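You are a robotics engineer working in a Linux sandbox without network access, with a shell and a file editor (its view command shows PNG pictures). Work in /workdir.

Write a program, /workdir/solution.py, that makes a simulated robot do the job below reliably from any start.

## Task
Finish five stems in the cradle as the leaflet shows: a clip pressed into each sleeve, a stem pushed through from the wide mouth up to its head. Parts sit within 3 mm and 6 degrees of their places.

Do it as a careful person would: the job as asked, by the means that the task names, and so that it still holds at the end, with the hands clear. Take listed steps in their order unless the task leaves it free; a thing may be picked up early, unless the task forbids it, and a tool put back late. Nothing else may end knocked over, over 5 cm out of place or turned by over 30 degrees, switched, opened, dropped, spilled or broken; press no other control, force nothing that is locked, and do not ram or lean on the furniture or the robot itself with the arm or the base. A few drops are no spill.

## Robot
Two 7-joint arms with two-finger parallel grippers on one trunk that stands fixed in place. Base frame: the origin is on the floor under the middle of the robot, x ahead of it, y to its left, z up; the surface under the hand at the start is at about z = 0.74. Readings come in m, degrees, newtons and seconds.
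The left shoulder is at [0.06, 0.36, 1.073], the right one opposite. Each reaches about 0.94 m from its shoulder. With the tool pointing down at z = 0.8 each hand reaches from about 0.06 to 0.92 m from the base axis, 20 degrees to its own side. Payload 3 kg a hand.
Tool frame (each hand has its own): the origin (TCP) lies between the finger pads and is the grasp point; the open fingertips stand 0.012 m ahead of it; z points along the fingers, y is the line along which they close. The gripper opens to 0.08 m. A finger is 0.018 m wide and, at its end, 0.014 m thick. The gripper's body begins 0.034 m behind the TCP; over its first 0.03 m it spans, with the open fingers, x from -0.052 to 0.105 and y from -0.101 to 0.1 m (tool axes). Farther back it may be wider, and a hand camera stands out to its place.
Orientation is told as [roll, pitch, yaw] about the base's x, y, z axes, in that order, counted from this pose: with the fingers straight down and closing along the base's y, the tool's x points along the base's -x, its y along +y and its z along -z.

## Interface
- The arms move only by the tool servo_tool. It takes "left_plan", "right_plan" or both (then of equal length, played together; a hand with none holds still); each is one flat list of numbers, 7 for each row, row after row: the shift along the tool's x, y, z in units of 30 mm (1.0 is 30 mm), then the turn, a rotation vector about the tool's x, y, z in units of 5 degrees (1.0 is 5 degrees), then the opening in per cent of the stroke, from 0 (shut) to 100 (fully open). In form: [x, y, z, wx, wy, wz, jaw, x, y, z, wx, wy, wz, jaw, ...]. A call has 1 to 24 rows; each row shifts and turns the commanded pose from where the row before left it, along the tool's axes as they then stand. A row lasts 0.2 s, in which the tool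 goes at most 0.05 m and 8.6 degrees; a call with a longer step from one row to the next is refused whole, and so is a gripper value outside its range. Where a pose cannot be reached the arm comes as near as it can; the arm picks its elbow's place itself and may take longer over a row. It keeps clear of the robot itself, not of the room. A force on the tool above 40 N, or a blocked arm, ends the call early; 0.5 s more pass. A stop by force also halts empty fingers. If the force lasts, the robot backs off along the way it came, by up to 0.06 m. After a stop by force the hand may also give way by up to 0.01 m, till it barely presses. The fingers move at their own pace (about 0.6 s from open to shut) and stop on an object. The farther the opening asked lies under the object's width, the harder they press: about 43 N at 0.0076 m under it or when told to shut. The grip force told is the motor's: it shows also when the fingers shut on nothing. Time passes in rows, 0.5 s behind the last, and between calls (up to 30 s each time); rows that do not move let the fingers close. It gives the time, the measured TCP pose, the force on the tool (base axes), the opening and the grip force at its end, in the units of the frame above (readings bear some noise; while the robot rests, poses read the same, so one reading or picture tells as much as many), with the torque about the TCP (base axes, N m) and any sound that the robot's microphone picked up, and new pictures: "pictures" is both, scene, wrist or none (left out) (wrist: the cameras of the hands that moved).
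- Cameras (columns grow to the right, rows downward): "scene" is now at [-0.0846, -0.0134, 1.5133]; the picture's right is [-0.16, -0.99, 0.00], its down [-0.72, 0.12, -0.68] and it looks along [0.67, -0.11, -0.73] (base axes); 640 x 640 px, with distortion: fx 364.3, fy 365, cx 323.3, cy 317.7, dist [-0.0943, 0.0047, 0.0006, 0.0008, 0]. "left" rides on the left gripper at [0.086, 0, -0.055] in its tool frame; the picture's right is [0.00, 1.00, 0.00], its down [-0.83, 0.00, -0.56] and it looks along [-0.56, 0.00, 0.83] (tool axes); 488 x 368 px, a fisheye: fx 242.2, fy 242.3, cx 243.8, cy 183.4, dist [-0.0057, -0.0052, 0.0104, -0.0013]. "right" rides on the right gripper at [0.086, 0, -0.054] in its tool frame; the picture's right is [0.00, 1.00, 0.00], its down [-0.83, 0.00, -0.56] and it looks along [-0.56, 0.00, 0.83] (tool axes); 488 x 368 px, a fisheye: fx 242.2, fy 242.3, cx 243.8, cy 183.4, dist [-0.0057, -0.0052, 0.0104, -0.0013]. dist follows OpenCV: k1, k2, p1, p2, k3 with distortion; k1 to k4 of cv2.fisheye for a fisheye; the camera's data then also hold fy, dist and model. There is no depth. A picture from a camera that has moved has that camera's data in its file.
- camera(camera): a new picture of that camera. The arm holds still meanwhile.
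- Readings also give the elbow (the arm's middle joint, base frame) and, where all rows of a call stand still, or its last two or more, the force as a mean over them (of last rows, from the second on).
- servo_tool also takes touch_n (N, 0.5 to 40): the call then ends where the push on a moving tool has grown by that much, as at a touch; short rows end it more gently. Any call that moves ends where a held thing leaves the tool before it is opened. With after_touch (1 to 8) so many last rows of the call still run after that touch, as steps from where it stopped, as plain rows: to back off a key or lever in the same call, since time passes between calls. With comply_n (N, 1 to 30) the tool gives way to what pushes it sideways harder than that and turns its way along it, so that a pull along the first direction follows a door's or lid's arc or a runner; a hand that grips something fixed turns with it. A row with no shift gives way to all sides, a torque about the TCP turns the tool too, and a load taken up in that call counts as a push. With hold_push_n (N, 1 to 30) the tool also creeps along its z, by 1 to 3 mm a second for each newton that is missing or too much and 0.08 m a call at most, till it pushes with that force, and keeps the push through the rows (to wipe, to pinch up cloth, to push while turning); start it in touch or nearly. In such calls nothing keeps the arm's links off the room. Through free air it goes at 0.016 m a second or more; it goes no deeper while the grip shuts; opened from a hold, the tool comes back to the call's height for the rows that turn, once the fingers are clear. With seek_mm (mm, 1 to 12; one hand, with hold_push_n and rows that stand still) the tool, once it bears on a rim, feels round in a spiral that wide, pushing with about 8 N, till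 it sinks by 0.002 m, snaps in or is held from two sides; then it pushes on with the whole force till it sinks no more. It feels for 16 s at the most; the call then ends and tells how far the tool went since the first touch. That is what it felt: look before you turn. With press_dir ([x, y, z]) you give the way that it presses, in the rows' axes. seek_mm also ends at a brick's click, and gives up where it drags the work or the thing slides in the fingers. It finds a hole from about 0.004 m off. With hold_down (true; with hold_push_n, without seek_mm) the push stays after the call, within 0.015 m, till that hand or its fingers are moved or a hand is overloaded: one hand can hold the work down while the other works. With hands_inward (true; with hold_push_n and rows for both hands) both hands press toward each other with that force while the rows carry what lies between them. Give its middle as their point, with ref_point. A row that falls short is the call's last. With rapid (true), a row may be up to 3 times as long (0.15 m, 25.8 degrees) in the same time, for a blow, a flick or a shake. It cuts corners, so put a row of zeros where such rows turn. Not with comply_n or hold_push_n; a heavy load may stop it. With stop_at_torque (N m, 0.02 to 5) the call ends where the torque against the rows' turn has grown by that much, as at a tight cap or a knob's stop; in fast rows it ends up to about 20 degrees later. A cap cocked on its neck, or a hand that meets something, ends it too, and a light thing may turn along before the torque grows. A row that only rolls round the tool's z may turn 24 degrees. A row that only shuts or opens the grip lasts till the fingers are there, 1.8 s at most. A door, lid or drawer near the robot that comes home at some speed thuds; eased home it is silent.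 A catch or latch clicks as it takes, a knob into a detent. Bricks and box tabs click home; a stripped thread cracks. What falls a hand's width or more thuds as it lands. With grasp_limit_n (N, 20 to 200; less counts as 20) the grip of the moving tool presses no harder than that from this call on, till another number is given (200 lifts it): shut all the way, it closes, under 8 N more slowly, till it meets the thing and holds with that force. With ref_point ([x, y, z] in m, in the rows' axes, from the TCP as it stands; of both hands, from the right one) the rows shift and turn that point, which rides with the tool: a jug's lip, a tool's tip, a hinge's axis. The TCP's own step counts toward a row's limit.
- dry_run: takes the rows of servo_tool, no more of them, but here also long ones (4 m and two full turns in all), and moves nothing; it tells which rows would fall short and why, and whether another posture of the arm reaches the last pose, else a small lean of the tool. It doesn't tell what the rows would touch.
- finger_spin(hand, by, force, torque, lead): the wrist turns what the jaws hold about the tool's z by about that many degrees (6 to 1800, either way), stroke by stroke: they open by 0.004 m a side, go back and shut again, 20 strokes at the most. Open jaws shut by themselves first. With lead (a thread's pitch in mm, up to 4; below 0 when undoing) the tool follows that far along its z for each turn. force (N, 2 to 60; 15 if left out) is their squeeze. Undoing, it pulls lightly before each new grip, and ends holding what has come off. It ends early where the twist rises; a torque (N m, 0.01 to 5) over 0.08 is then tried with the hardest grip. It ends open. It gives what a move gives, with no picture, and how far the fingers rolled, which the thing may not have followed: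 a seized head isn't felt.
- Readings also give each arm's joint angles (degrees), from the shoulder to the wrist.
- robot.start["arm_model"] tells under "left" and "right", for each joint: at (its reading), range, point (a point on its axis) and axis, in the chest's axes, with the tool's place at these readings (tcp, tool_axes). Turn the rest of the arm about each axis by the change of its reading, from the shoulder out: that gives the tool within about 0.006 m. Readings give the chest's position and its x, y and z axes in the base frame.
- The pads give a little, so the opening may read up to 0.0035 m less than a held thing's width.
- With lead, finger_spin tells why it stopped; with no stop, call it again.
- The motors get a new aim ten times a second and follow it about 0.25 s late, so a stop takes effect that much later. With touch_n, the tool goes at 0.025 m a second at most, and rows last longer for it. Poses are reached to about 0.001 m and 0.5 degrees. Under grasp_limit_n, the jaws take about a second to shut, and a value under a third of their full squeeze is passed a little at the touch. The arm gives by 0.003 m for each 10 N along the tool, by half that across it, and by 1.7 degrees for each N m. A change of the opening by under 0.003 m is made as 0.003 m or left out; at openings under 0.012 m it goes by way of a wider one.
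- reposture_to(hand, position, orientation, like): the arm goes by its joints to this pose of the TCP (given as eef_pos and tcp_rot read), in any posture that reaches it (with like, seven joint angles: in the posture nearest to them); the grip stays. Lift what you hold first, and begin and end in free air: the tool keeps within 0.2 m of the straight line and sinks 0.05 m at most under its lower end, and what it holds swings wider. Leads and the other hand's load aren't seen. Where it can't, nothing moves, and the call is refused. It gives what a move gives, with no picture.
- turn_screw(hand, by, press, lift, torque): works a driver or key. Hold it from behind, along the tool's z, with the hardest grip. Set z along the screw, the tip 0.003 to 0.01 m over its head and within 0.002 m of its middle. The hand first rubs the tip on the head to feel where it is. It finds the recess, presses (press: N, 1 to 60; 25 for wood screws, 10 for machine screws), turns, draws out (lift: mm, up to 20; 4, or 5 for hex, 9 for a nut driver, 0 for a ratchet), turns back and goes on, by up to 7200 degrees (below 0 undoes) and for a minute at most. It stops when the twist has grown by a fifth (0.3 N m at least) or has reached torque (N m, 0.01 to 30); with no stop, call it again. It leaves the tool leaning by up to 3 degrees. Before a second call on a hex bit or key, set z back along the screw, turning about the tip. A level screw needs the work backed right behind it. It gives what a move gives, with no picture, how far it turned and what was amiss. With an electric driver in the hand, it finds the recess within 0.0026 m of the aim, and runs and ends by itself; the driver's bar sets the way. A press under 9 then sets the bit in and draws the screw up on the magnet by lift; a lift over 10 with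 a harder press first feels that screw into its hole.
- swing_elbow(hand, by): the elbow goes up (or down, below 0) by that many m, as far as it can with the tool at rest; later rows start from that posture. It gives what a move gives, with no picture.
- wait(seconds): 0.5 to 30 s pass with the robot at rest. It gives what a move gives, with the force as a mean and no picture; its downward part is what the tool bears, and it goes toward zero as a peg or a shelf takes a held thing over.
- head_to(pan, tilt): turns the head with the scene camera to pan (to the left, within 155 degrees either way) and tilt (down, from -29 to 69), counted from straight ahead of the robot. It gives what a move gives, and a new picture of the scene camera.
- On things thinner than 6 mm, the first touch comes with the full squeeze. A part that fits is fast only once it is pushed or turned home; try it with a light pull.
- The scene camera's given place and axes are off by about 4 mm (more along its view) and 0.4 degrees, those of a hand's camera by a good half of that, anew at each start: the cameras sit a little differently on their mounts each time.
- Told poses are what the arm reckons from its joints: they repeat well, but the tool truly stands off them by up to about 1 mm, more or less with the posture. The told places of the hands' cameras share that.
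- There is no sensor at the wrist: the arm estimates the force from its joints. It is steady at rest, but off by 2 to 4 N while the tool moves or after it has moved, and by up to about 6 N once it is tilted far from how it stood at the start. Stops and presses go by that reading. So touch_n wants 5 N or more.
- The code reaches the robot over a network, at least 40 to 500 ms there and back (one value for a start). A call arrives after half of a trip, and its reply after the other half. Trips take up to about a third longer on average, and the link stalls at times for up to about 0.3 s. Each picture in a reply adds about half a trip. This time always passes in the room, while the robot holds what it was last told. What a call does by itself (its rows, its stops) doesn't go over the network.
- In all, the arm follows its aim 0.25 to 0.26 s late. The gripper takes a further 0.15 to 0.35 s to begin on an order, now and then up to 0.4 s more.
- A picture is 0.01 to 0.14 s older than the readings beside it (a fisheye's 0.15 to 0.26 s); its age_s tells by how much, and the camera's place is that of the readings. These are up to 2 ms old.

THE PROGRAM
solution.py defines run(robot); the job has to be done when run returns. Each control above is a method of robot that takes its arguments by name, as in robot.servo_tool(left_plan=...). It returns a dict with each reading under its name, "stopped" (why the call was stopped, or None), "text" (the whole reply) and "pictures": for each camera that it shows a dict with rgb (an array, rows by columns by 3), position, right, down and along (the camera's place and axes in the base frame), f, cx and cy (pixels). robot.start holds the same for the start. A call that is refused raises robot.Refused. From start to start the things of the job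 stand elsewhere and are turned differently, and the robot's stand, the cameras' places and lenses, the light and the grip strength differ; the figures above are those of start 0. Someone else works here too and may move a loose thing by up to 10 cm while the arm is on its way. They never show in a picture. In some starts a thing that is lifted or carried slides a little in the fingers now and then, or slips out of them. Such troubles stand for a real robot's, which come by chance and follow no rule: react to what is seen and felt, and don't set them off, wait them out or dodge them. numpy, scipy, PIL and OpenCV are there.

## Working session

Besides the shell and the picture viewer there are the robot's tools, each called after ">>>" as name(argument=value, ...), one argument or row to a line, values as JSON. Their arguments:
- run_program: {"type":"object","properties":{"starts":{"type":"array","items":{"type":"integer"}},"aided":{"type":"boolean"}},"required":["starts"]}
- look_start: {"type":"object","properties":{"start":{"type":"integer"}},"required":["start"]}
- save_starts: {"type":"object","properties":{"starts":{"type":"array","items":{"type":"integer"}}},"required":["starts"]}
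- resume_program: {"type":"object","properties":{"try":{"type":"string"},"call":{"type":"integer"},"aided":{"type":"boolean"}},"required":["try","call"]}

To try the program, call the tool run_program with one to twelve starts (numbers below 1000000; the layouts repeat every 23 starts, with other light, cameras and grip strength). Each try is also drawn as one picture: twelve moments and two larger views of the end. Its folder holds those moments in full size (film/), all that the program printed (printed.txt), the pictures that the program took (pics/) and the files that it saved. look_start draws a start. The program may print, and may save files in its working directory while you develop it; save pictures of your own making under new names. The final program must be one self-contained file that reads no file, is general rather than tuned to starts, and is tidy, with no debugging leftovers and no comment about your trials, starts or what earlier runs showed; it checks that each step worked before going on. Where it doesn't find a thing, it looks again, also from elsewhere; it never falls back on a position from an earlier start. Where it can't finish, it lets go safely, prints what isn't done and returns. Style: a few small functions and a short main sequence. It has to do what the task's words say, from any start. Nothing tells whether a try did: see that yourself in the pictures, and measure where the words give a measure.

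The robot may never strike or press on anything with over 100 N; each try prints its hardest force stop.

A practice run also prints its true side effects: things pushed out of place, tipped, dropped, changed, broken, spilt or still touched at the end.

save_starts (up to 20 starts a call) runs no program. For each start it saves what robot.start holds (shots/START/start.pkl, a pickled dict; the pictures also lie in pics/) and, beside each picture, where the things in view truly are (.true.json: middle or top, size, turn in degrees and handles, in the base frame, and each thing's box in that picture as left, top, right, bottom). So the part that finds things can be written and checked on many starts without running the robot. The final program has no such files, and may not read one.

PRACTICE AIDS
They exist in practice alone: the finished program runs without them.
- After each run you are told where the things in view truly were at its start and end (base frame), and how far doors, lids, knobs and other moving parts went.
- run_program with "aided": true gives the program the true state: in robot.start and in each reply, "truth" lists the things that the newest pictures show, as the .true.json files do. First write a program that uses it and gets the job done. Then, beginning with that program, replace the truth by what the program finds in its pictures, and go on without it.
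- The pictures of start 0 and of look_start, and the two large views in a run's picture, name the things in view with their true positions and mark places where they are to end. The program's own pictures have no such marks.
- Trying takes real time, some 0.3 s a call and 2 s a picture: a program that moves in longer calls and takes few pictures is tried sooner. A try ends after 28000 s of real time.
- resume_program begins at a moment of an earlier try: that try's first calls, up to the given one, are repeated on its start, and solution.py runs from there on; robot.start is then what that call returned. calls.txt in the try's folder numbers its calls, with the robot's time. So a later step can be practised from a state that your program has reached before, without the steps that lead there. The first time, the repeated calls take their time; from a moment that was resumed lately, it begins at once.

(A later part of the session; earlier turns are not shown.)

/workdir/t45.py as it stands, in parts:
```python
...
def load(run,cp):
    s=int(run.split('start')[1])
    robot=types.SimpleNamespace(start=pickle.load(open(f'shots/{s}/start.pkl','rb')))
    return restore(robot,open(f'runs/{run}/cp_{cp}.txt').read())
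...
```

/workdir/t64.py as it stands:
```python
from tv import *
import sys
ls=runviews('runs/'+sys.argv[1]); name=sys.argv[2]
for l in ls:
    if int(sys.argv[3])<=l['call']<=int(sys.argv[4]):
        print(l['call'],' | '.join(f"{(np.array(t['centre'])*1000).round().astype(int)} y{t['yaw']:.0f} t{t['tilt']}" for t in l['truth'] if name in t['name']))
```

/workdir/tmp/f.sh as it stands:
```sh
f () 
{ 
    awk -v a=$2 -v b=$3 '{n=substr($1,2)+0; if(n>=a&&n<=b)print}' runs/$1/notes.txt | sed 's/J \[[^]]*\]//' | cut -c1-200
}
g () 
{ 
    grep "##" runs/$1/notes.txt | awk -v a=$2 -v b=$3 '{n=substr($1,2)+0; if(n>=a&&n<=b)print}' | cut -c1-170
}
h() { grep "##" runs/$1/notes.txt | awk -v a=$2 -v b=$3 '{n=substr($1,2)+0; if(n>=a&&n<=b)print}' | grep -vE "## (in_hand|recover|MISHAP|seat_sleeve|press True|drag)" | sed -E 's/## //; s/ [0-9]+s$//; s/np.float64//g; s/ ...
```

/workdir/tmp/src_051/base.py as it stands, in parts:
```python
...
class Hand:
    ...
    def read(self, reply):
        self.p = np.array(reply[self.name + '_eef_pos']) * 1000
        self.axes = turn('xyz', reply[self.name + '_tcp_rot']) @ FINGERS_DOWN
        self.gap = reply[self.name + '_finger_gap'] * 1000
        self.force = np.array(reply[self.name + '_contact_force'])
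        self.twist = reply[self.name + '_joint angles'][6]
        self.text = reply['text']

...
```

```bash
cd /workdir; . tmp/f.sh; h 052_start0 833 1300 | head -60
```

```text
[833] press_clip snap [815.7 -65.9 775.5]
[841] GONE clip [742.9 -120.7 742.5] 0.67
[849] GONE clip [888. 49.8 742.5] 0.23
[858] GONE clip [886.9 -95.1 750.5] 0.23
[865] GONE clip [886.9 -36.5 750.5] 0.22
[869] clip [837.6 -61.7 765.5] 91 s0.46 no truth right
[869] plan 2.6 right (([90., -15., 0.]), 76) -> clip [837.5 -13.9 765.5] 91
[886] GONE clip [837.5 -13.9 765.5] 0.46
[894] GONE clip [886.8 57.4 742.5] 0.22
[898] clip [839.3 -61.2 765.5] 92 s0.41 no truth left
[898] plan 2.3 right (([90., -15., 0.]), 76) -> clip [839.2 -13.9 765.5] 92
[906] GONE clip [839.3 -61.2 765.5] 0.41
[913] GONE clip [745.5 -80.8 765.5] 0.30
[943] clip [838.9 -61.2 765.5] 90 s0.40 no truth right
[943] plan 4.6 right (([90., -15., 0.]), 76) -> clip [838.9 -13.9 765.5] 90
[961] GONE clip [838.9 -13.9 765.5] 0.40
[965] clip [746.5 -50.8 765.5] 92 s0.40 no truth right
[965] plan 0.5 right (([90., 0., 0.]), 31) -> clip [746.4 -14. 765.5] 92
[979] clip face down [746. -80.8 765.5] -100 s0.39 no truth right
[979] plan 0.8 right (([90., 0., 0.]), 31) -> clip face down [748.2 -80.8 765.5] -100
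[993] clip face down [748.7 -82.4 765.5] -101 s0.43 err [0.7 -0.4 -0.5] -1 t180 right
[993] plan 1.0 right (([90., 0., 0.]), 76) -> clip face down [748.6 -14. 765.5] -101
[1011] GONE clip face down [748.6 -14. 765.5] 0.43
[1018] GONE clip [751.2 -63.6 765.5] 0.34
[1034] clip on its end [742.4 -40.8 768.8] 90 s0.59 no truth right
[1034] plan 0.2 right (([90., 0., 0.]), 76) -> clip on its end [742.4 -14. 768.8] 90
[1048] GONE clip on its end [742.4 -14. 768.8] 0.59
[1080] GONE clip [694.4 -82.4 765.5] 0.22
[1088] clip face down [751.1 -63.1 765.5] 79 s0.32 no truth left
[1088] plan 0.4 right (([90., 0., 0.]), 31) -> clip face down [748.2 -63.1 765.5] 79
[1093] clip face down [750.4 -64.9 765.5] -101 s0.30 no truth right
[1093] plan 1.1 right (([90., -15., 0.]), 76) -> clip face down [748.2 -64.9 765.5] -101
[1108] clip face down [747.7 -65.4 765.5] 80 s0.38 no truth right
[1108] plan 0.3 left (([-90., 0., 0.]), 76) -> clip face down [747.6 -14. 765.5] 80
[1113] clip face down [748.2 -66.2 765.5] -100 s0.65 no truth left
[1113] plan 2.7 left (([-90., -15., 0.]), 31) -> clip face down [748.2 -14. 765.5] -100
[1134] GONE clip face down [748.2 -14. 765.5] 0.65
[1141] GONE clip [838.1 -60.9 765.5] 0.39
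[1148] GONE clip [748.2 -34.9 765.5] 0.26
[1155] GONE clip [839.1 -60.7 765.5] 0.39
[1163] clip [837.8 -61.7 765.5] 31 s0.31 err [0.8 -0.7 -0.5] -60 t0 left
[1163] plan 4.6 right (([90., -15., 0.]), 76) -> clip [837.8 -13.9 765.5] 31
[1169] clip [837.6 -60.5 765.5] 90 s0.39 err [0.6 0.5 -0.5] -1 t0 right
[1169] plan 4.5 right (([90., -15., 0.]), 76) -> clip [837.6 -13.9 765.5] 90
[1186] GONE clip [837.6 -13.9 765.5] 0.39
[1216] clip [747.5 -35.1 765.5] -90 s0.35 no truth right
[1216] plan 0.5 right (([90., 0., 0.]), 31) -> clip [747.5 -14. 765.5] -90
[1229] GONE clip [747.5 -35.1 765.5] 0.35
[1233] clip [837.1 -57.9 765.5] 88 s0.43 no truth right
[1233] plan 5.1 right (([90., -15., 0.]), 76) -> clip [837. -13.9 765.5] 88
[1250] GONE clip [837. -13.9 765.5] 0.43
[1257] GONE clip [739.4 -81.9 765.5] 0.24
[1268] GONE clip [694.3 -82.7 765.5] 0.26
[1275] GONE clip [740.3 -82.7 765.5] 0.22
[1282] GONE clip [693.3 -82.7 765.5] 0.23
[1286] clip [838.9 -53.4 765.5] -89 s0.36 err [0.9 -1.4 -0.5] 180 t0 right
[1286] plan 5.7 right (([90., -15., 0.]), 76) -> clip [838.9 -13.9 765.5] -89
```

```bash
cd /workdir; . tmp/f.sh; h 052_start20 1090 1300 | tail -22; echo; grep -E "thud|pop" runs/052_start14/notes.txt | cut -c1-150;  grep -n "CHAOS" runs/052_start14/notes.txt | cut -c1-80; python t64.py 052_start6 stem 0 2000 | grep -n "y52" | head -2 | cut -c1-60
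```

```text
[1093] press_clip snap [725.1 84.7 775.5]
[1104] GONE clip [692.7 67.6 765.5] 0.25
[1111] GONE clip [782.3 69.2 765.5] 0.24
[1118] GONE clip [750.6 -49.5 754.5] 0.23
[1126] clip face down [706. 132.2 750.5] -171 s0.41 err [1. 0.2 -1.5] 1 t90 left
[1126] plan 2.6 left (([82.5, 0. , 0. ]), 19) -> clip face down [570. 324.7 742.5] 120
[1132] take True gap 10.8
[1146] clip on its side [571.3 325.4 743.8] 124 s0.78 err [0.3 1.4 -0.2] 0 t90 left
[1146] plan 0.0 left (([90., -22., 0.]), 19) -> clip on its side [571.3 325.4 743.8] 124
[1151] take True gap 10.4
[1166] clip [567.5 322.5 742.5] 125 s0.69 err [0.5 1.5 0.5] 1 t0 left
[1166] plan 0.1 left (([-90., 20., 0.]), 19) -> GOAL [680.2 86.6 785.5] 90
[1176] take True gap 10.4
[1188] press_clip snap [680.1 84.7 775.5]
[1203] check_sleeves [[0.5, -0.6], [0.7, -1.0], [0.2, 0.1], [0.1, -1.1], [-2.4, -0.3]]
[1208] END bare sleeve [860 83 776] y89 t0 | [815 83 776] y90 t0 | [770 83 776] y90 t0 | [725 83 776] y90 t0 | [680 80 777] y
[1208] END clip [860 85 784] y91 t0 | [815 85 784] y91 t0 | [770 85 784] y90 t0 | [725 85 784] y90 t0 | [680 83 785] y90 t2
[1208] END bare stem [775 -64 755] y-9 t0 | [768 -99 755] y-11 t0 | [760 -134 755] y-12 t0 | [753 -169 755] y-13 t0 | [746 -2
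[1208] real 1930

[699] r 0 [ 481.3 -542.7 1019. ] [ -0.2   0.1 135.3] F [ 0.5 -1.1  1. ] gap 80.0 J [  25  -17  -48  139  -16   53 -147] {'seconds': 1}  ['heard: thud'
[944] l 24 [645.  174.2 815.4] [  0.1  20.1 -40.1] F [ 2.3  1.1 -1.8] gap 0.0 J [  2  44  21  94 -24  66  -7]  stopped in row 8 (left hand): the held 
86:[85] ## CHAOS drop sleeve [672.6 109.  819.5]
153:[141] ## CHAOS drop sleeve [713.2 289.7 819.1]
206:[187] ## CHAOS drop sleeve [751.1 107.4 819.6]
541:[501] ## CHAOS drop clip [751.3 -33.1 819.2]
664:[619] ## CHAOS drop clip [733.4 -54.8 819.5]
1005:[948] ## CHAOS drop clip [644.6 174.3 818.1]
110:813 [ 776 -192  761] y52 t45 | [ 759 -170  755] y9 t0 | 
111:819 [ 776 -192  761] y52 t45 | [ 759 -170  755] y9 t0 | 
```

```bash
cd /workdir; . tmp/f.sh; f 052_start20 1176 1188 | grep -v "## press_clip"| cut -c1-170; python t64.py 052_start20 sleeve 1090 1200 | grep -o "^[0-9]*\|\[6[78][0-9] [^|]*" | tr '\n' ' '; echo; h 052_start14 660 705; f 052_start14 688 700 | cut -c1-150; h 052_start6 770 815; python t64.py 052_start6 stem 780 815 | cut -c1-60
```

```text
[1176] l 3 [565.3 321.4 781.8] [-0.3 19.9 34.6] F [-1.7 -1.9 -1.2] gap 10.4    
[1176] ## take True gap 10.4 11s
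[1177] l 10 [680.4  85.1 819. ] [-0.5 19.9 -0.1] F [-2.5 -1.  -0.9] gap 10.4    
[1178] l 2 [680.6  85.  819.1] [-0.5 19.8 -0.1] F [-3.1 -1.  -0.7] gap 10.4    
[1179] ## in_hand clip [682.9  85.  804.5] 90 s0.80 err [ 0.9  1.  -0.5] -0 t0 shift [-0.   0.1 -0. ] 0s
[1180] l 2 [677.1  84.7 806.4] [-0.5 19.8 -0.1] F [-1.7 -0.7  0. ] gap 10.4    
[1181] l 2 [678.3  85.8 803.5] [-0.5 19.8 -0.1] F [-1.3 -0.2  0.2] gap 10.4    
[1182] l 2 [678.   85.7 800.9] [-0.5 19.9 -0.1] F [-1.4 -0.7 -0.1] gap 10.4    
[1183] l 3 [678.4  85.7 799.9] [-0.5 19.7 -0.1] F [-1.9  0.6  7.2] gap 10.4    
[1184] l 2 [678.5  85.6 799.7] [-0.5 19.6 -0.1] F [-1.5  1.1 10.8] gap 10.4    
[1185] l 2 [678.8  85.9 798.9] [-0.5 19.7 -0.1] F [-4.3  2.5 17.3] gap 10.4    ['heard: snap']
[1186] l 5 [677.7  83.3 801.8] [-0.5 19.7 -0.1] F [-1.2  0.6 -1.4] gap 10.4    
[1186] ## press True [678.   85.7 800.9]
[1187] l 1 [677.9  83.7 801.7] [-0.5 19.7 -0.1] F [-1.1  0.6 -1.3] gap 22.4    
[1188] l 2 [678.   84.2 821.5] [-0.6 19.7 -0.1] F [-1.2 -0.3 -1.5] gap 22.4    
1097 [680  83 776] y90 t0  1101 [680  83 776] y90 t0  1104 [680  83 776] y90 t0  1108 [680  83 776] y90 t0  1111 [680  83 776] y90 t0  1115 [680  83 776] y90 t0  1118 [680  83 776] y90 t0  1122 [680  83 776] y90 t0  1126 [680  83 776] y90 t0  1142 [680  83 776] y90 t0  1146 [680  83 776] y90 t0  1166 [680  83 776] y90 t0  1179 [680  83 776] y90 t0  1191 [680  80 777] y90 t2  1194 [680  80 777] y90 t2  1197 [680  80 777] y90 t2  1200 [680  80 777] y90 t2  
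[665] clip on its end [610.3 184.3 745.8] 90 s0.71 err [0.3 0.3 -0.2] -166 t90 right
[665] plan 0.8 left (([90., -22., 0.]), 19) -> clip on its side [610.3 184.3 745.8] 90
[671] clip on its end [610.4 184.5 745.8] 90 s0.71 err [0.4 0.5 -0.2] -166 t90 left
[671] plan 0.8 left (([90., -22., 0.]), 19) -> clip on its side [610.4 184.5 745.8] 90
[677] take True gap 6.8
[690] clip face down [606. 185.1 742.5] 1 s0.67 err [1. 0.1 0.5] 0 t180 left
[690] plan 0.1 left (([-180., 20., 0.]), 15) -> clip face down [650. 203.7 742.5] 120
[697] take True gap 6.5
[688] l 2 [532.6 182.7 759.2] [ -0.2  10.  179.9] F [1.  0.  0.4] gap 80.0  {'touch_n': 8}  
[689] l 2 [532.5 182.9 759.3] [ -0.2  10.  179.9] F [1.1 0.  0.4] gap 80.0    
[690] ## inspect clip face down [606.  185.1 742.5] 1 s0.67 err [1.  0.1 0.5] 0 t180 left 12s
[690] ## plan 0.1 left (array([-180.,   20.,    0.]), 15) -> clip face down [650.  203.7 742.5] 120 1s
[691] l 6 [606.3 184.6 816.7] [  -0.1   20.  -178.7] F [ 1.2  0.1 -3.7] gap 14.9    
[692] l 2 [606.4 185.4 763.5] [   0.    20.  -178.7] F [ 0.2 -1.   0.1] gap 14.9  {'touch_n': 6}  
[693] l 1 [606.7 184.4 755.7] [  -0.1   20.1 -178.7] F [0.2 0.2 0.8] gap 14.9  {'touch_n': 6}  
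[694] l 2 [606.6 185.6 755.9] [   0.    20.  -178.7] F [ 0.6 -0.2  0.4] gap 14.9    
[695] l 2 [606.6 185.8 754.9] [   0.    20.  -178.7] F [ 0.4  0.7 -0.6] gap 14.9    
[696] l 1 [606.6 185.8 754.9] [   0.    20.  -178.7] F [ 0.3  0.6 -0.4] gap 6.5  {'grasp_limit_n': 30}  
[697] l 3 [606.8 185.5 779.6] [   0.    20.  -178.7] F [ 0.4  1.5 -1.6] gap 6.5    
[697] ## take True gap 6.5 9s
[698] l 19 [627.2 194.3 816.2] [   0.1   19.8 -120.2] F [ 0.9 -0.2 -0.5] gap 0.0   stopped in row 10 (left hand): the held thing left the tool; the co
[699] r 0 [ 481.3 -542.7 1019. ] [ -0.2   0.1 135.3] F [ 0.5 -1.1  1. ] gap 80.0  {'seconds': 1}  ['heard: thud']
[699] ## MISHAP in press_clip
[700] l 5 [594.7 141.3 850.7] [   0.1   19.8 -120.2] F [ 3.   0.4 -0.5] gap 80.0    
[776] press_clip snap [771. 33.5 775.5]
[781] clip [881.2 -50.9 742.5] 130 s0.73 err [0.2 0.1 0.5] -3 t0 right
[781] plan 10.6 right (([45., 40., -8.]), 0) -> clip [868.3 -99.2 742.5] 130
[792] clip [868.7 -98.2 742.5] 133 s0.64 err [0.7 -0.2 0.5] 0 t0 right
[792] plan 2.3 right (([67.5, 25. , 0. ]), 21) -> clip [590. 233.5 742.5] 90
[803] take True gap 11.8
[813] clip [589.8 232.9 742.5] 112 s0.73 err [-0.2 -0.1 0.5] -0 t0 right
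[813] plan 0.1 left (([90., 20., 0.]), 19) -> GOAL [726.4 34.4 785.5] 90
781 [ 754 -134  755] y11 t0 | [ 759 -170  755] y9 t0 | [ 764
792 [ 754 -134  755] y11 t0 | [ 759 -170  755] y9 t0 | [ 764
813 [ 776 -192  761] y52 t45 | [ 759 -170  755] y9 t0 | [ 76
```

```bash
cd /workdir; cat > t81.py <<'E'
import glob,re,sys,pickle,numpy as np
np.set_printoptions(precision=0,suppress=True)
for run in sorted(glob.glob('runs/0[45]*_start*')):
    try: L=open(run+'/notes.txt').read().split('\n['); V=pickle.load(open(run+'/views.pkl','rb'))
    except: continue
    prev={}
    for l in L:
        m=re.match(r'\[?(\d+)\] ([lr]) (\d+) \[([^\]]*)\] \[([^\]]*)\].*?gap ([\d.]+)',l,re.S)
        if not m: continue
        p=np.array(m[4].split(),float); call=int(m[1])
        if 'left the tool' in l and prev[m[2]][1]<70:
            g=prev[m[2]][1]; name='roller clip' if g<13 else 'bare sleeve'
            before=[np.array(t['centre'])*1000 for v in V if v['call']<call for t in v['truth'] if t['name']==name]
            new=[(v['call'],np.array(t['centre'])*1000) for v in V if call<v['call']<call+150 for t in v['truth'] if t['name']==name and min([np.linalg.norm(np.array(t['centre'])*1000-b) for b in before]+[99])>3]
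            print(run[5:],call,'gap',g,'from',prev[m[2]][0][:2],'at',p,np.array(m[5].split(),float),re.search(r'row \d+',l)[0],'/',m[3],'->',new and (new[0][0]-call,new[0][1],new[0][1][:2]-p[:2]))
        prev[m[2]]=(p,float(m[6]))
E
python t81.py | sed 's/array//g' | cut -c1-190
```

```text
042_start10 412 gap 4.0 from [858. 120.] at [800. 123. 816.] [  -0.   20. -163.] row 5 / 16 -> (3, ([888., 203., 742.]), ([88., 80.]))
044_start15 365 gap 6.5 from [736.  -5.] at [636. -13. 816.] [  0.  20. -40.] row 14 / 20 -> (3, ([676., -42., 746.]), ([ 40., -29.]))
044_start7 284 gap 0.0 from [640.  39.] at [640.  39. 782.] [-0. 10. -0.] row 1 / 19 -> (5, ([735.,  87., 752.]), ([94., 48.]))
048_start1 145 gap 18.5 from [830. 322.] at [653. 186. 816.] [  0.  15. -92.] row 14 / 15 -> (8, ([692., 228., 748.]), ([39., 42.]))
048_start15 238 gap 10.1 from [672. -24.] at [769.  50. 816.] [   0.   20. -104.] row 24 / 24 -> (3, ([867., -32., 742.]), ([ 98., -82.]))
048_start15 390 gap 10.1 from [590. -14.] at [634.  33. 816.] [  0.  20. -46.] row 8 / 15 -> (3, ([624.,  19., 742.]), ([-10., -14.]))
049_start12 166 gap 67.8 from [698. 281.] at [705. 196. 818.] [ 0. 25. 13.] row 11 / 24 -> (9, ([700., 214., 748.]), ([-5., 18.]))
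049_start12 208 gap 67.8 from [569. 157.] at [676.   2. 818.] [  0.  25. 162.] row 8 / 11 -> (4, ([639.,  64., 751.]), ([-38.,  62.]))
049_start18 42 gap 21.6 from [866. 413.] at [866. 413. 782.] [  0. -15. -34.] row 3 / 3 -> (4, ([892., 410., 749.]), ([26., -3.]))
049_start18 1573 gap 10.3 from [730.  36.] at [695. 104. 817.] [   0.   20. -180.] row 5 / 9 -> (6, ([704.,  52., 767.]), ([  9., -52.]))
049_start8 328 gap 20.9 from [634. -78.] at [634. -78. 753.] [   0.   -0. -165.] row 1 / 1 -> []
051_start18 407 gap 10.3 from [785. 218.] at [801. 118. 816.] [  -0.   20. -136.] row 10 / 16 -> (4, ([781., 119., 750.]), ([-20.,   1.]))
051_start18 517 gap 10.3 from [635. 241.] at [634. 241. 768.] [-0. 47. 58.] row 2 / 2 -> (10, ([639., 246., 742.]), ([4., 5.]))
051_start18 639 gap 10.3 from [621. 233.] at [588. 234. 816.] [ 0. 20.  0.] row 4 / 4 -> (4, ([605., 235., 742.]), ([17.,  1.]))
052_start0 247 gap 27.6 from [796.  42.] at [798.  42. 796.] [  0. -15. -87.] row 1 / 1 -> (5, ([804.,  20., 765.]), ([  6., -22.]))
052_start14 81 gap 67.7 from [653. 203.] at [673. 108. 816.] [   0.   25. -122.] row 14 / 24 -> (7, ([698., 185., 748.]), ([25., 76.]))
052_start14 137 gap 67.7 from [570. 267.] at [713. 289. 816.] [  0.  25. -81.] row 24 / 24 -> (7, ([709., 287., 748.]), ([-4., -2.]))
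052_start14 279 gap 67.8 from [651. 320.] at [652. 320. 816.] [  -0.   41. -152.] row 3 / 9 -> (4, ([667., 315., 749.]), ([14., -5.]))
052_start14 454 gap 67.8 from [697. 183.] at [697. 182. 797.] [   0.   35. -131.] row 1 / 2 -> (8, ([746., 228., 748.]), ([49., 46.]))
052_start14 698 gap 6.5 from [607. 186.] at [627. 194. 816.] [   0.   20. -120.] row 10 / 19 -> (4, ([599., 393.,   4.]), ([-28., 199.]))
052_start14 944 gap 10.6 from [628. 226.] at [645. 174. 815.] [  0.  20. -40.] row 8 / 24 -> (7, ([658., 181., 742.]), ([13.,  7.]))
052_start19 191 gap 67.7 from [599. 230.] at [691. 148. 817.] [ -0.  25. 175.] row 13 / 14 -> (7, ([649., 221., 748.]), ([-42.,  73.]))
052_start19 315 gap 67.7 from [652. 220.] at [624. 227. 818.] [  0.  25. -72.] row 8 / 11 -> (4, ([657., 180., 756.]), ([ 34., -47.]))
052_start19 574 gap 10.4 from [779. 255.] at [779. 255. 782.] [ -0.  20. -45.] row 3 / 3 -> (5, ([790., 242., 742.]), ([ 11., -13.]))
```

```bash
cd /workdir; wc -l src/*.py; cat build.sh; cat src/a_geometry.py src/b_vision.py
```

```text
   125 src/a_geometry.py
   140 src/b_vision.py
   127 src/base.py
   127 src/base_old.py
   392 src/c_find.py
   120 src/d_arms.py
   270 src/e_plan.py
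   111 src/f_job.py
   194 src/g_steps.py
   347 src/h_stems.py
    40 src/i_main.py
    45 src/survey_exp.py
    17 src/x1.py
    14 src/x2.py
    11 src/x3.py
    19 src/x4.py
    35 src/x5.py
   140 src/z_dev.py
  2274 total
#!/bin/bash
# build.sh [dev files...]
cd /workdir; cat src/a_geometry.py src/b_vision.py src/c_find.py src/d_arms.py src/e_plan.py src/f_job.py $(ls src/g_*.py src/h_*.py src/i_*.py 2>/dev/null) "$@" > solution.py; python -c "import solution" && wc -l solution.py
import contextlib
import itertools
from dataclasses import dataclass, replace

import cv2
import numpy as np
from scipy.ndimage import distance_transform_edt, maximum_filter, minimum_filter
from scipy.spatial.transform import Rotation

UP = np.array([0.0, 0.0, 1.0])
FINGERS_DOWN = np.diag([-1.0, 1.0, -1.0])
TABLE, FRONT = 740.0, 565.0


# ---------------------------------------------------------------- geometry

def turn(axes, angles):
    return Rotation.from_euler(axes, angles, degrees=True).as_matrix()


def attitude(angles):
    """Tool axes for (yaw, lean, roll). A positive lean raises the camera's side of the hand."""
    return turn('ZXY', np.asarray(angles, float)[..., [0, 2, 1]]) @ FINGERS_DOWN


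def angles_of(axes, rough_yaw):
    yaw, roll, lean = Rotation.from_matrix(axes @ FINGERS_DOWN).as_euler('ZXY', degrees=True)
    return np.array([rough_yaw + wrap(yaw - rough_yaw), lean, roll])


def unit(vector):
    return vector / np.linalg.norm(vector, axis=-1, keepdims=True)


def wrap(angle):
    return (angle + 180) % 360 - 180


def bearing(vector):
    return np.degrees(np.arctan2(vector[..., 1], vector[..., 0]))


def heading(yaw):
    return np.stack([np.cos(np.radians(yaw)), np.sin(np.radians(yaw)), np.zeros_like(yaw)], axis=-1)


def apart(a, b):
    """The distance between places as seen from above."""
    return np.linalg.norm(np.subtract(a, b)[..., :2], axis=-1)


def grid(*ranges):
    """Every combination of the values, one in each row."""
    return np.array(list(itertools.product(*ranges)), float)


def rod(start, end, radius):
    """The corners of a cylinder along x."""
    ring = [heading(a)[:2] * radius for a in range(0, 360, 20)]
    return np.array([[x, y, z] for x in (start, end) for y, z in ring])


@dataclass(eq=False)
class Thing:
    """A part or fixture: where its origin is, where its x axis points, and how far that dips."""
    kind: str
    p: np.ndarray
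    yaw: float
    score: float = 0.0
    dip: float = 0.0

    def at(self, points):
        return self.p + np.asarray(points, float) @ turn('ZY', [self.yaw, self.dip]).T

    def local(self, points):
        return (points - self.p) @ turn('ZY', [self.yaw, self.dip])


# ---------------------------------------------------------------- the parts and the cradle

SHAPES = {
    'sleeve': [rod(-34, -8, 8), rod(-8, 34, 7.4), grid((-5.5, 9.5), (-5.5, 5.5), (0, 8.5))]
              + [grid((x - 0.9, x + 0.9), (-11.5, 11.5), (-1.5, 0.5)) for x in (-8.4, 10.6, 15.2)],
    'clip': [grid((-5.8, 5.8), (-3.8, 3.8), (-2.5, 2.5))],
    'clip face down': [grid((-5.8, 5.8), (-3.8, 3.8), (-2.5, 2.5))],
    'clip on its side': [grid((-5.8, 5.8), (-2.5, 2.5), (-3.8, 3.8))],
    'clip on its end': [grid((-3.8, 3.8), (-2.5, 2.5), (-5.8, 5.8))],
    'stem': [grid((0, 15), (-5.75, 5.75), (-4, 4)), rod(15, 26, 4), rod(26, 203, 3.25)],
    'shaft': [rod(-60, 60, 3.25)],
    'tip': [rod(0, 9, 2.7), rod(9, 15, 1.6), rod(15, 22, 2.5)],
    'bar': [grid((-90, 90), (-18, 18), (0, 5)), grid((-90, 90), (-5, 5), (0, 12))],
}
SHAPES['sleeve on its left'] = SHAPES['sleeve on its right'] = SHAPES['sleeve astray'] = SHAPES['sleeve']
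STRIP, SEAT_PITCH = (38.0, 112.5), 45
CRADLE_BLOCKS = [((-116, 116), (-41, 149), 8), ((-113, 113), (-38, 38), 23), ((-113, 113), (112.5, 132), 27)]
SEAT_BLOCKS = [((-38, 38), (-7.5, 7.5), -5.5), ((-33, -22), (-13.5, 13.5), 2.5), ((22, 33), (-13.5, 13.5), 2.5)]
REST_HEIGHT, BLOCK, SEAT_HEIGHT, POSTS = TABLE + np.array([15, 23, 35.5, 38])
MAP_X, MAP_Y = np.arange(400, 1060), np.arange(-660, 700)


def on_block(part):
    return part.p[2] > TABLE + 30


def pocket_of(sleeve):
    return Thing('clip', sleeve.at([1.9, 0, 10]), sleeve.yaw)


def stem_in(sleeve, short=0, higher=0):
    """A stem on a sleeve's axis, short of home by so much."""
    return Thing('stem', sleeve.at([-49.5 - short, 0, higher]), sleeve.yaw)


@dataclass(eq=False)
class Station:
    """A seat of the cradle, and what has been put together in it."""
    seat: Thing
    sleeve: Thing = None
    clip: bool = False
    stem: bool = False

    def parts(self):
        if not self.sleeve:
            return []
        return [self.sleeve] + [pocket_of(self.sleeve)] * self.clip + [stem_in(self.sleeve)] * self.stem


# ---------------------------------------------------------------- pictures

PAD_BIAS = np.array([3.05, -0.03, -2.01])


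def finger_solids(gap):
    """Pads and links of both fingers, in the tool's axes."""
    sections = [(12, 0, 14), (-6, 0, 15), (-20, 12, 28), (-34, 12, 28)]
    rings = [grid((-9, 9), (gap / 2 + inner, gap / 2 + outer), [z]) for z, inner, outer in sections]
    return [np.vstack(pair) * [1, side, 1] for pair in zip(rings, rings[1:]) for side in (1, -1)]


def sample(image, pixels):
    flat = np.asarray(pixels, np.float32).reshape(-1, pixels.shape[-2], 2)
    values = [cv2.remap(image, flat[first:first + 30000], None, cv2.INTER_LINEAR, borderMode=cv2.BORDER_REPLICATE)
              for first in range(0, len(flat), 30000)]
    return np.concatenate(values).reshape(pixels.shape[:-1] + image.shape[2:])


def blur(image, sigma):
    return cv2.GaussianBlur(image, (0, 0), sigma)


def camera_pose(picture):
    return np.array(picture['position']) * 1000, np.array([picture[key] for key in ('right', 'down', 'along')])


class View:
    """A hand camera's picture, with the pose of the hand that took it."""

    def __init__(self, picture, hand, tcp):
        self.picture, self.hand, self.tcp, self.gap = picture, hand, tcp, hand.gap
        self.axes = camera_pose(picture)[1]
        self.tool_axes = self.axes.T @ hand.camera_axes
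        self.place = tcp + self.tool_axes @ hand.camera_place
        self.focal = np.array([picture['f'], picture['fy']])
        self.centre = np.array([picture['cx'], picture['cy']])
        self.lens = np.r_[picture['dist'][::-1], 1.0]
        self.colour = np.log(blur(picture['rgb'].astype(np.float32), 0.5) + 10)
        self.light = self.colour.max(axis=2)
        self.warmth = self.colour[..., 0] - self.colour[..., 2]
        self.unblack = self.light + 0.6 * np.abs(self.warmth - 0.1)
        self.unlike_stem = -self.colour[..., 1] - np.minimum(self.colour[..., 1] - self.colour[..., 0], 0)
        self.free = self.free_of_hand()

    def project(self, points):
        d = (points - self.place) @ self.axes.T
        radius = np.hypot(d[..., 0], d[..., 1]) + 1e-9
        angle = np.arctan2(radius, d[..., 2])
        scale = angle * np.polyval(self.lens, angle ** 2) / radius
        return d[..., :2] * scale[..., None] * self.focal + self.centre

    def meet(self, point, origin, normal=UP):
        """Where the camera's ray through the point meets a plane."""
        return self.place + (point - self.place) * ((origin - self.place) @ normal) / ((point - self.place) @ normal)

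    def from_tool(self, points):
        return self.tcp + points @ self.tool_axes.T

    def free_of_hand(self):
        mask = np.zeros(self.light.shape, np.uint8)
        cv2.circle(mask, self.centre.astype(int).tolist(), int(self.focal[0]), 1, -1)
        mask[[0, -1]] = 0
        body = [grid((-21, 21), (y, y + 20), (-34, -60)) for y in range(-100, 100, 20)]
        for solid in finger_solids(self.gap) + body:
            hull = cv2.convexHull(self.project(self.from_tool(solid)).round().astype(np.int32))
            cv2.fillConvexPoly(mask, hull, 0)
        return cv2.erode(mask, np.ones((3, 3)))

    def shows(self, points):
        return sample(self.free, self.project(points)) > 0

    def outline(self, solids, spacing):
        """Visible points on the outline of convex solids, and the outward normals in the picture."""
        pixels = [self.project(solid).astype(np.float32) for solid in solids]
        hulls = [cv2.convexHull(corners, returnPoints=False).ravel() for corners in pixels]
        points, normals = [], []
        for solid, corners, hull in zip(solids, pixels, hulls):
            for a, b in zip(hull, np.roll(hull, -1)):
                count = max(round(np.linalg.norm(solid[b] - solid[a]) / spacing), 1)
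                along = corners[b] - corners[a]
                if np.linalg.norm(along) > 0.8:
                    points += list(solid[a] + np.outer((np.arange(count) + 0.5) / count, solid[b] - solid[a]))
                    normals += [np.array([along[1], -along[0]]) / np.linalg.norm(along)] * count
        points, normals = np.array(points), np.array(normals)
        beside = self.project(points) + normals
        keep = self.shows(points)
        for corners, hull in zip(pixels, hulls):
            keep &= [cv2.pointPolygonTest(corners[hull], pixel, False) < 0 for pixel in beside.tolist()]
        return points[keep], normals[keep]

    def align(self, image, points, normals, motions, reach):
        """How far along each motion the edges fit the image's outward rises best, and how well."""
        if len(points) < 6:
            return np.zeros(len(motions)), 0.0
        motions = np.array([np.broadcast_to(motion, points.shape) for motion in motions])
        per_pixel = 1 / np.linalg.norm(self.project(points + motions) - self.project(points), axis=2).mean(axis=1)
        counts = np.ceil(np.divide(reach, 1.5 * per_pixel))
        stages = [(grid(*[np.arange(-n, n + 1) for n in counts]) * 1.5, 1.2, 1.8)]
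        stages += [(grid(*[range(-2, 3) if n else [0] for n in counts]) * step, 0.6, 1.1) for step in (0.6, 0.25, 0.1)]
        best = np.zeros(len(motions))
        for steps, sigma, width in stages:
            trials, smooth = best + steps * per_pixel, blur(image, sigma)
            pixels = self.project(points + np.tensordot(trials, motions, 1))
            rise = sample(smooth, pixels + normals * width) - sample(smooth, pixels - normals * width)
            scores = np.tanh(rise / 0.6).mean(axis=1)
            best = trials[scores.argmax()]
        return best, scores.max()

    def slide(self, image, thing, points, normals, reach):
        """The thing, shifted and turned on its level to where its edges fit best."""
        motions = [heading(thing.yaw), heading(thing.yaw + 90), np.cross(UP, points - thing.p) * np.pi / 180]
        (x, y, spin), score = self.align(image, points, normals, motions, reach)
        return replace(thing, p=thing.at([x, y, 0]), yaw=wrap(thing.yaw + spin), score=score)

    def fit(self, thing, reach, image=None):
        """Fits the outline of a thing that is lower in the image than its ground: by default, blacker."""
        solids = [thing.at(solid) for solid in SHAPES[thing.kind]]
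        return self.slide(self.unblack if image is None else image, thing, *self.outline(solids, 1.0), reach)


def camera_offset(view):
    """How far the camera sits from its given place, from the edges of the open pads."""
    points, outward = [], []
    for side in (1, -1):
        edges = [((8, 8.1, -5), (7.9, 8.1, 9.9), (0, 1, 0)), ((-8, 6.9, -5), (8, 6.7, -5), (0, 1, 0)),
                 ((-8, 1, -5), (-8, 6.9, -5), (0, 0, -1)), ((7.9, 2, 9.9), (7.9, 8.1, 9.9), (0, 0, 1))]
        for start, end, away in edges:
            line = (np.linspace(start, end, 16)[2:-2] + [0, view.gap / 2, 0]) * [1, side, 1]
            pixels = view.project(view.from_tool(line))
            normal = np.gradient(pixels, axis=0)[:, ::-1] * [1, -1]
            beyond = view.project(view.from_tool(line + np.multiply(away, [1, side, 1]) * 0.1)) - pixels
            normal *= np.sign((normal * beyond).sum(axis=1, keepdims=True))
            points.append(line + PAD_BIAS)
            outward.append(normal / np.linalg.norm(normal, axis=1, keepdims=True))
    shift, score = view.align(view.light, view.from_tool(np.vstack(points)), np.vstack(outward),
                              view.tool_axes.T, [7, 6, 7])
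    return -shift, score
```

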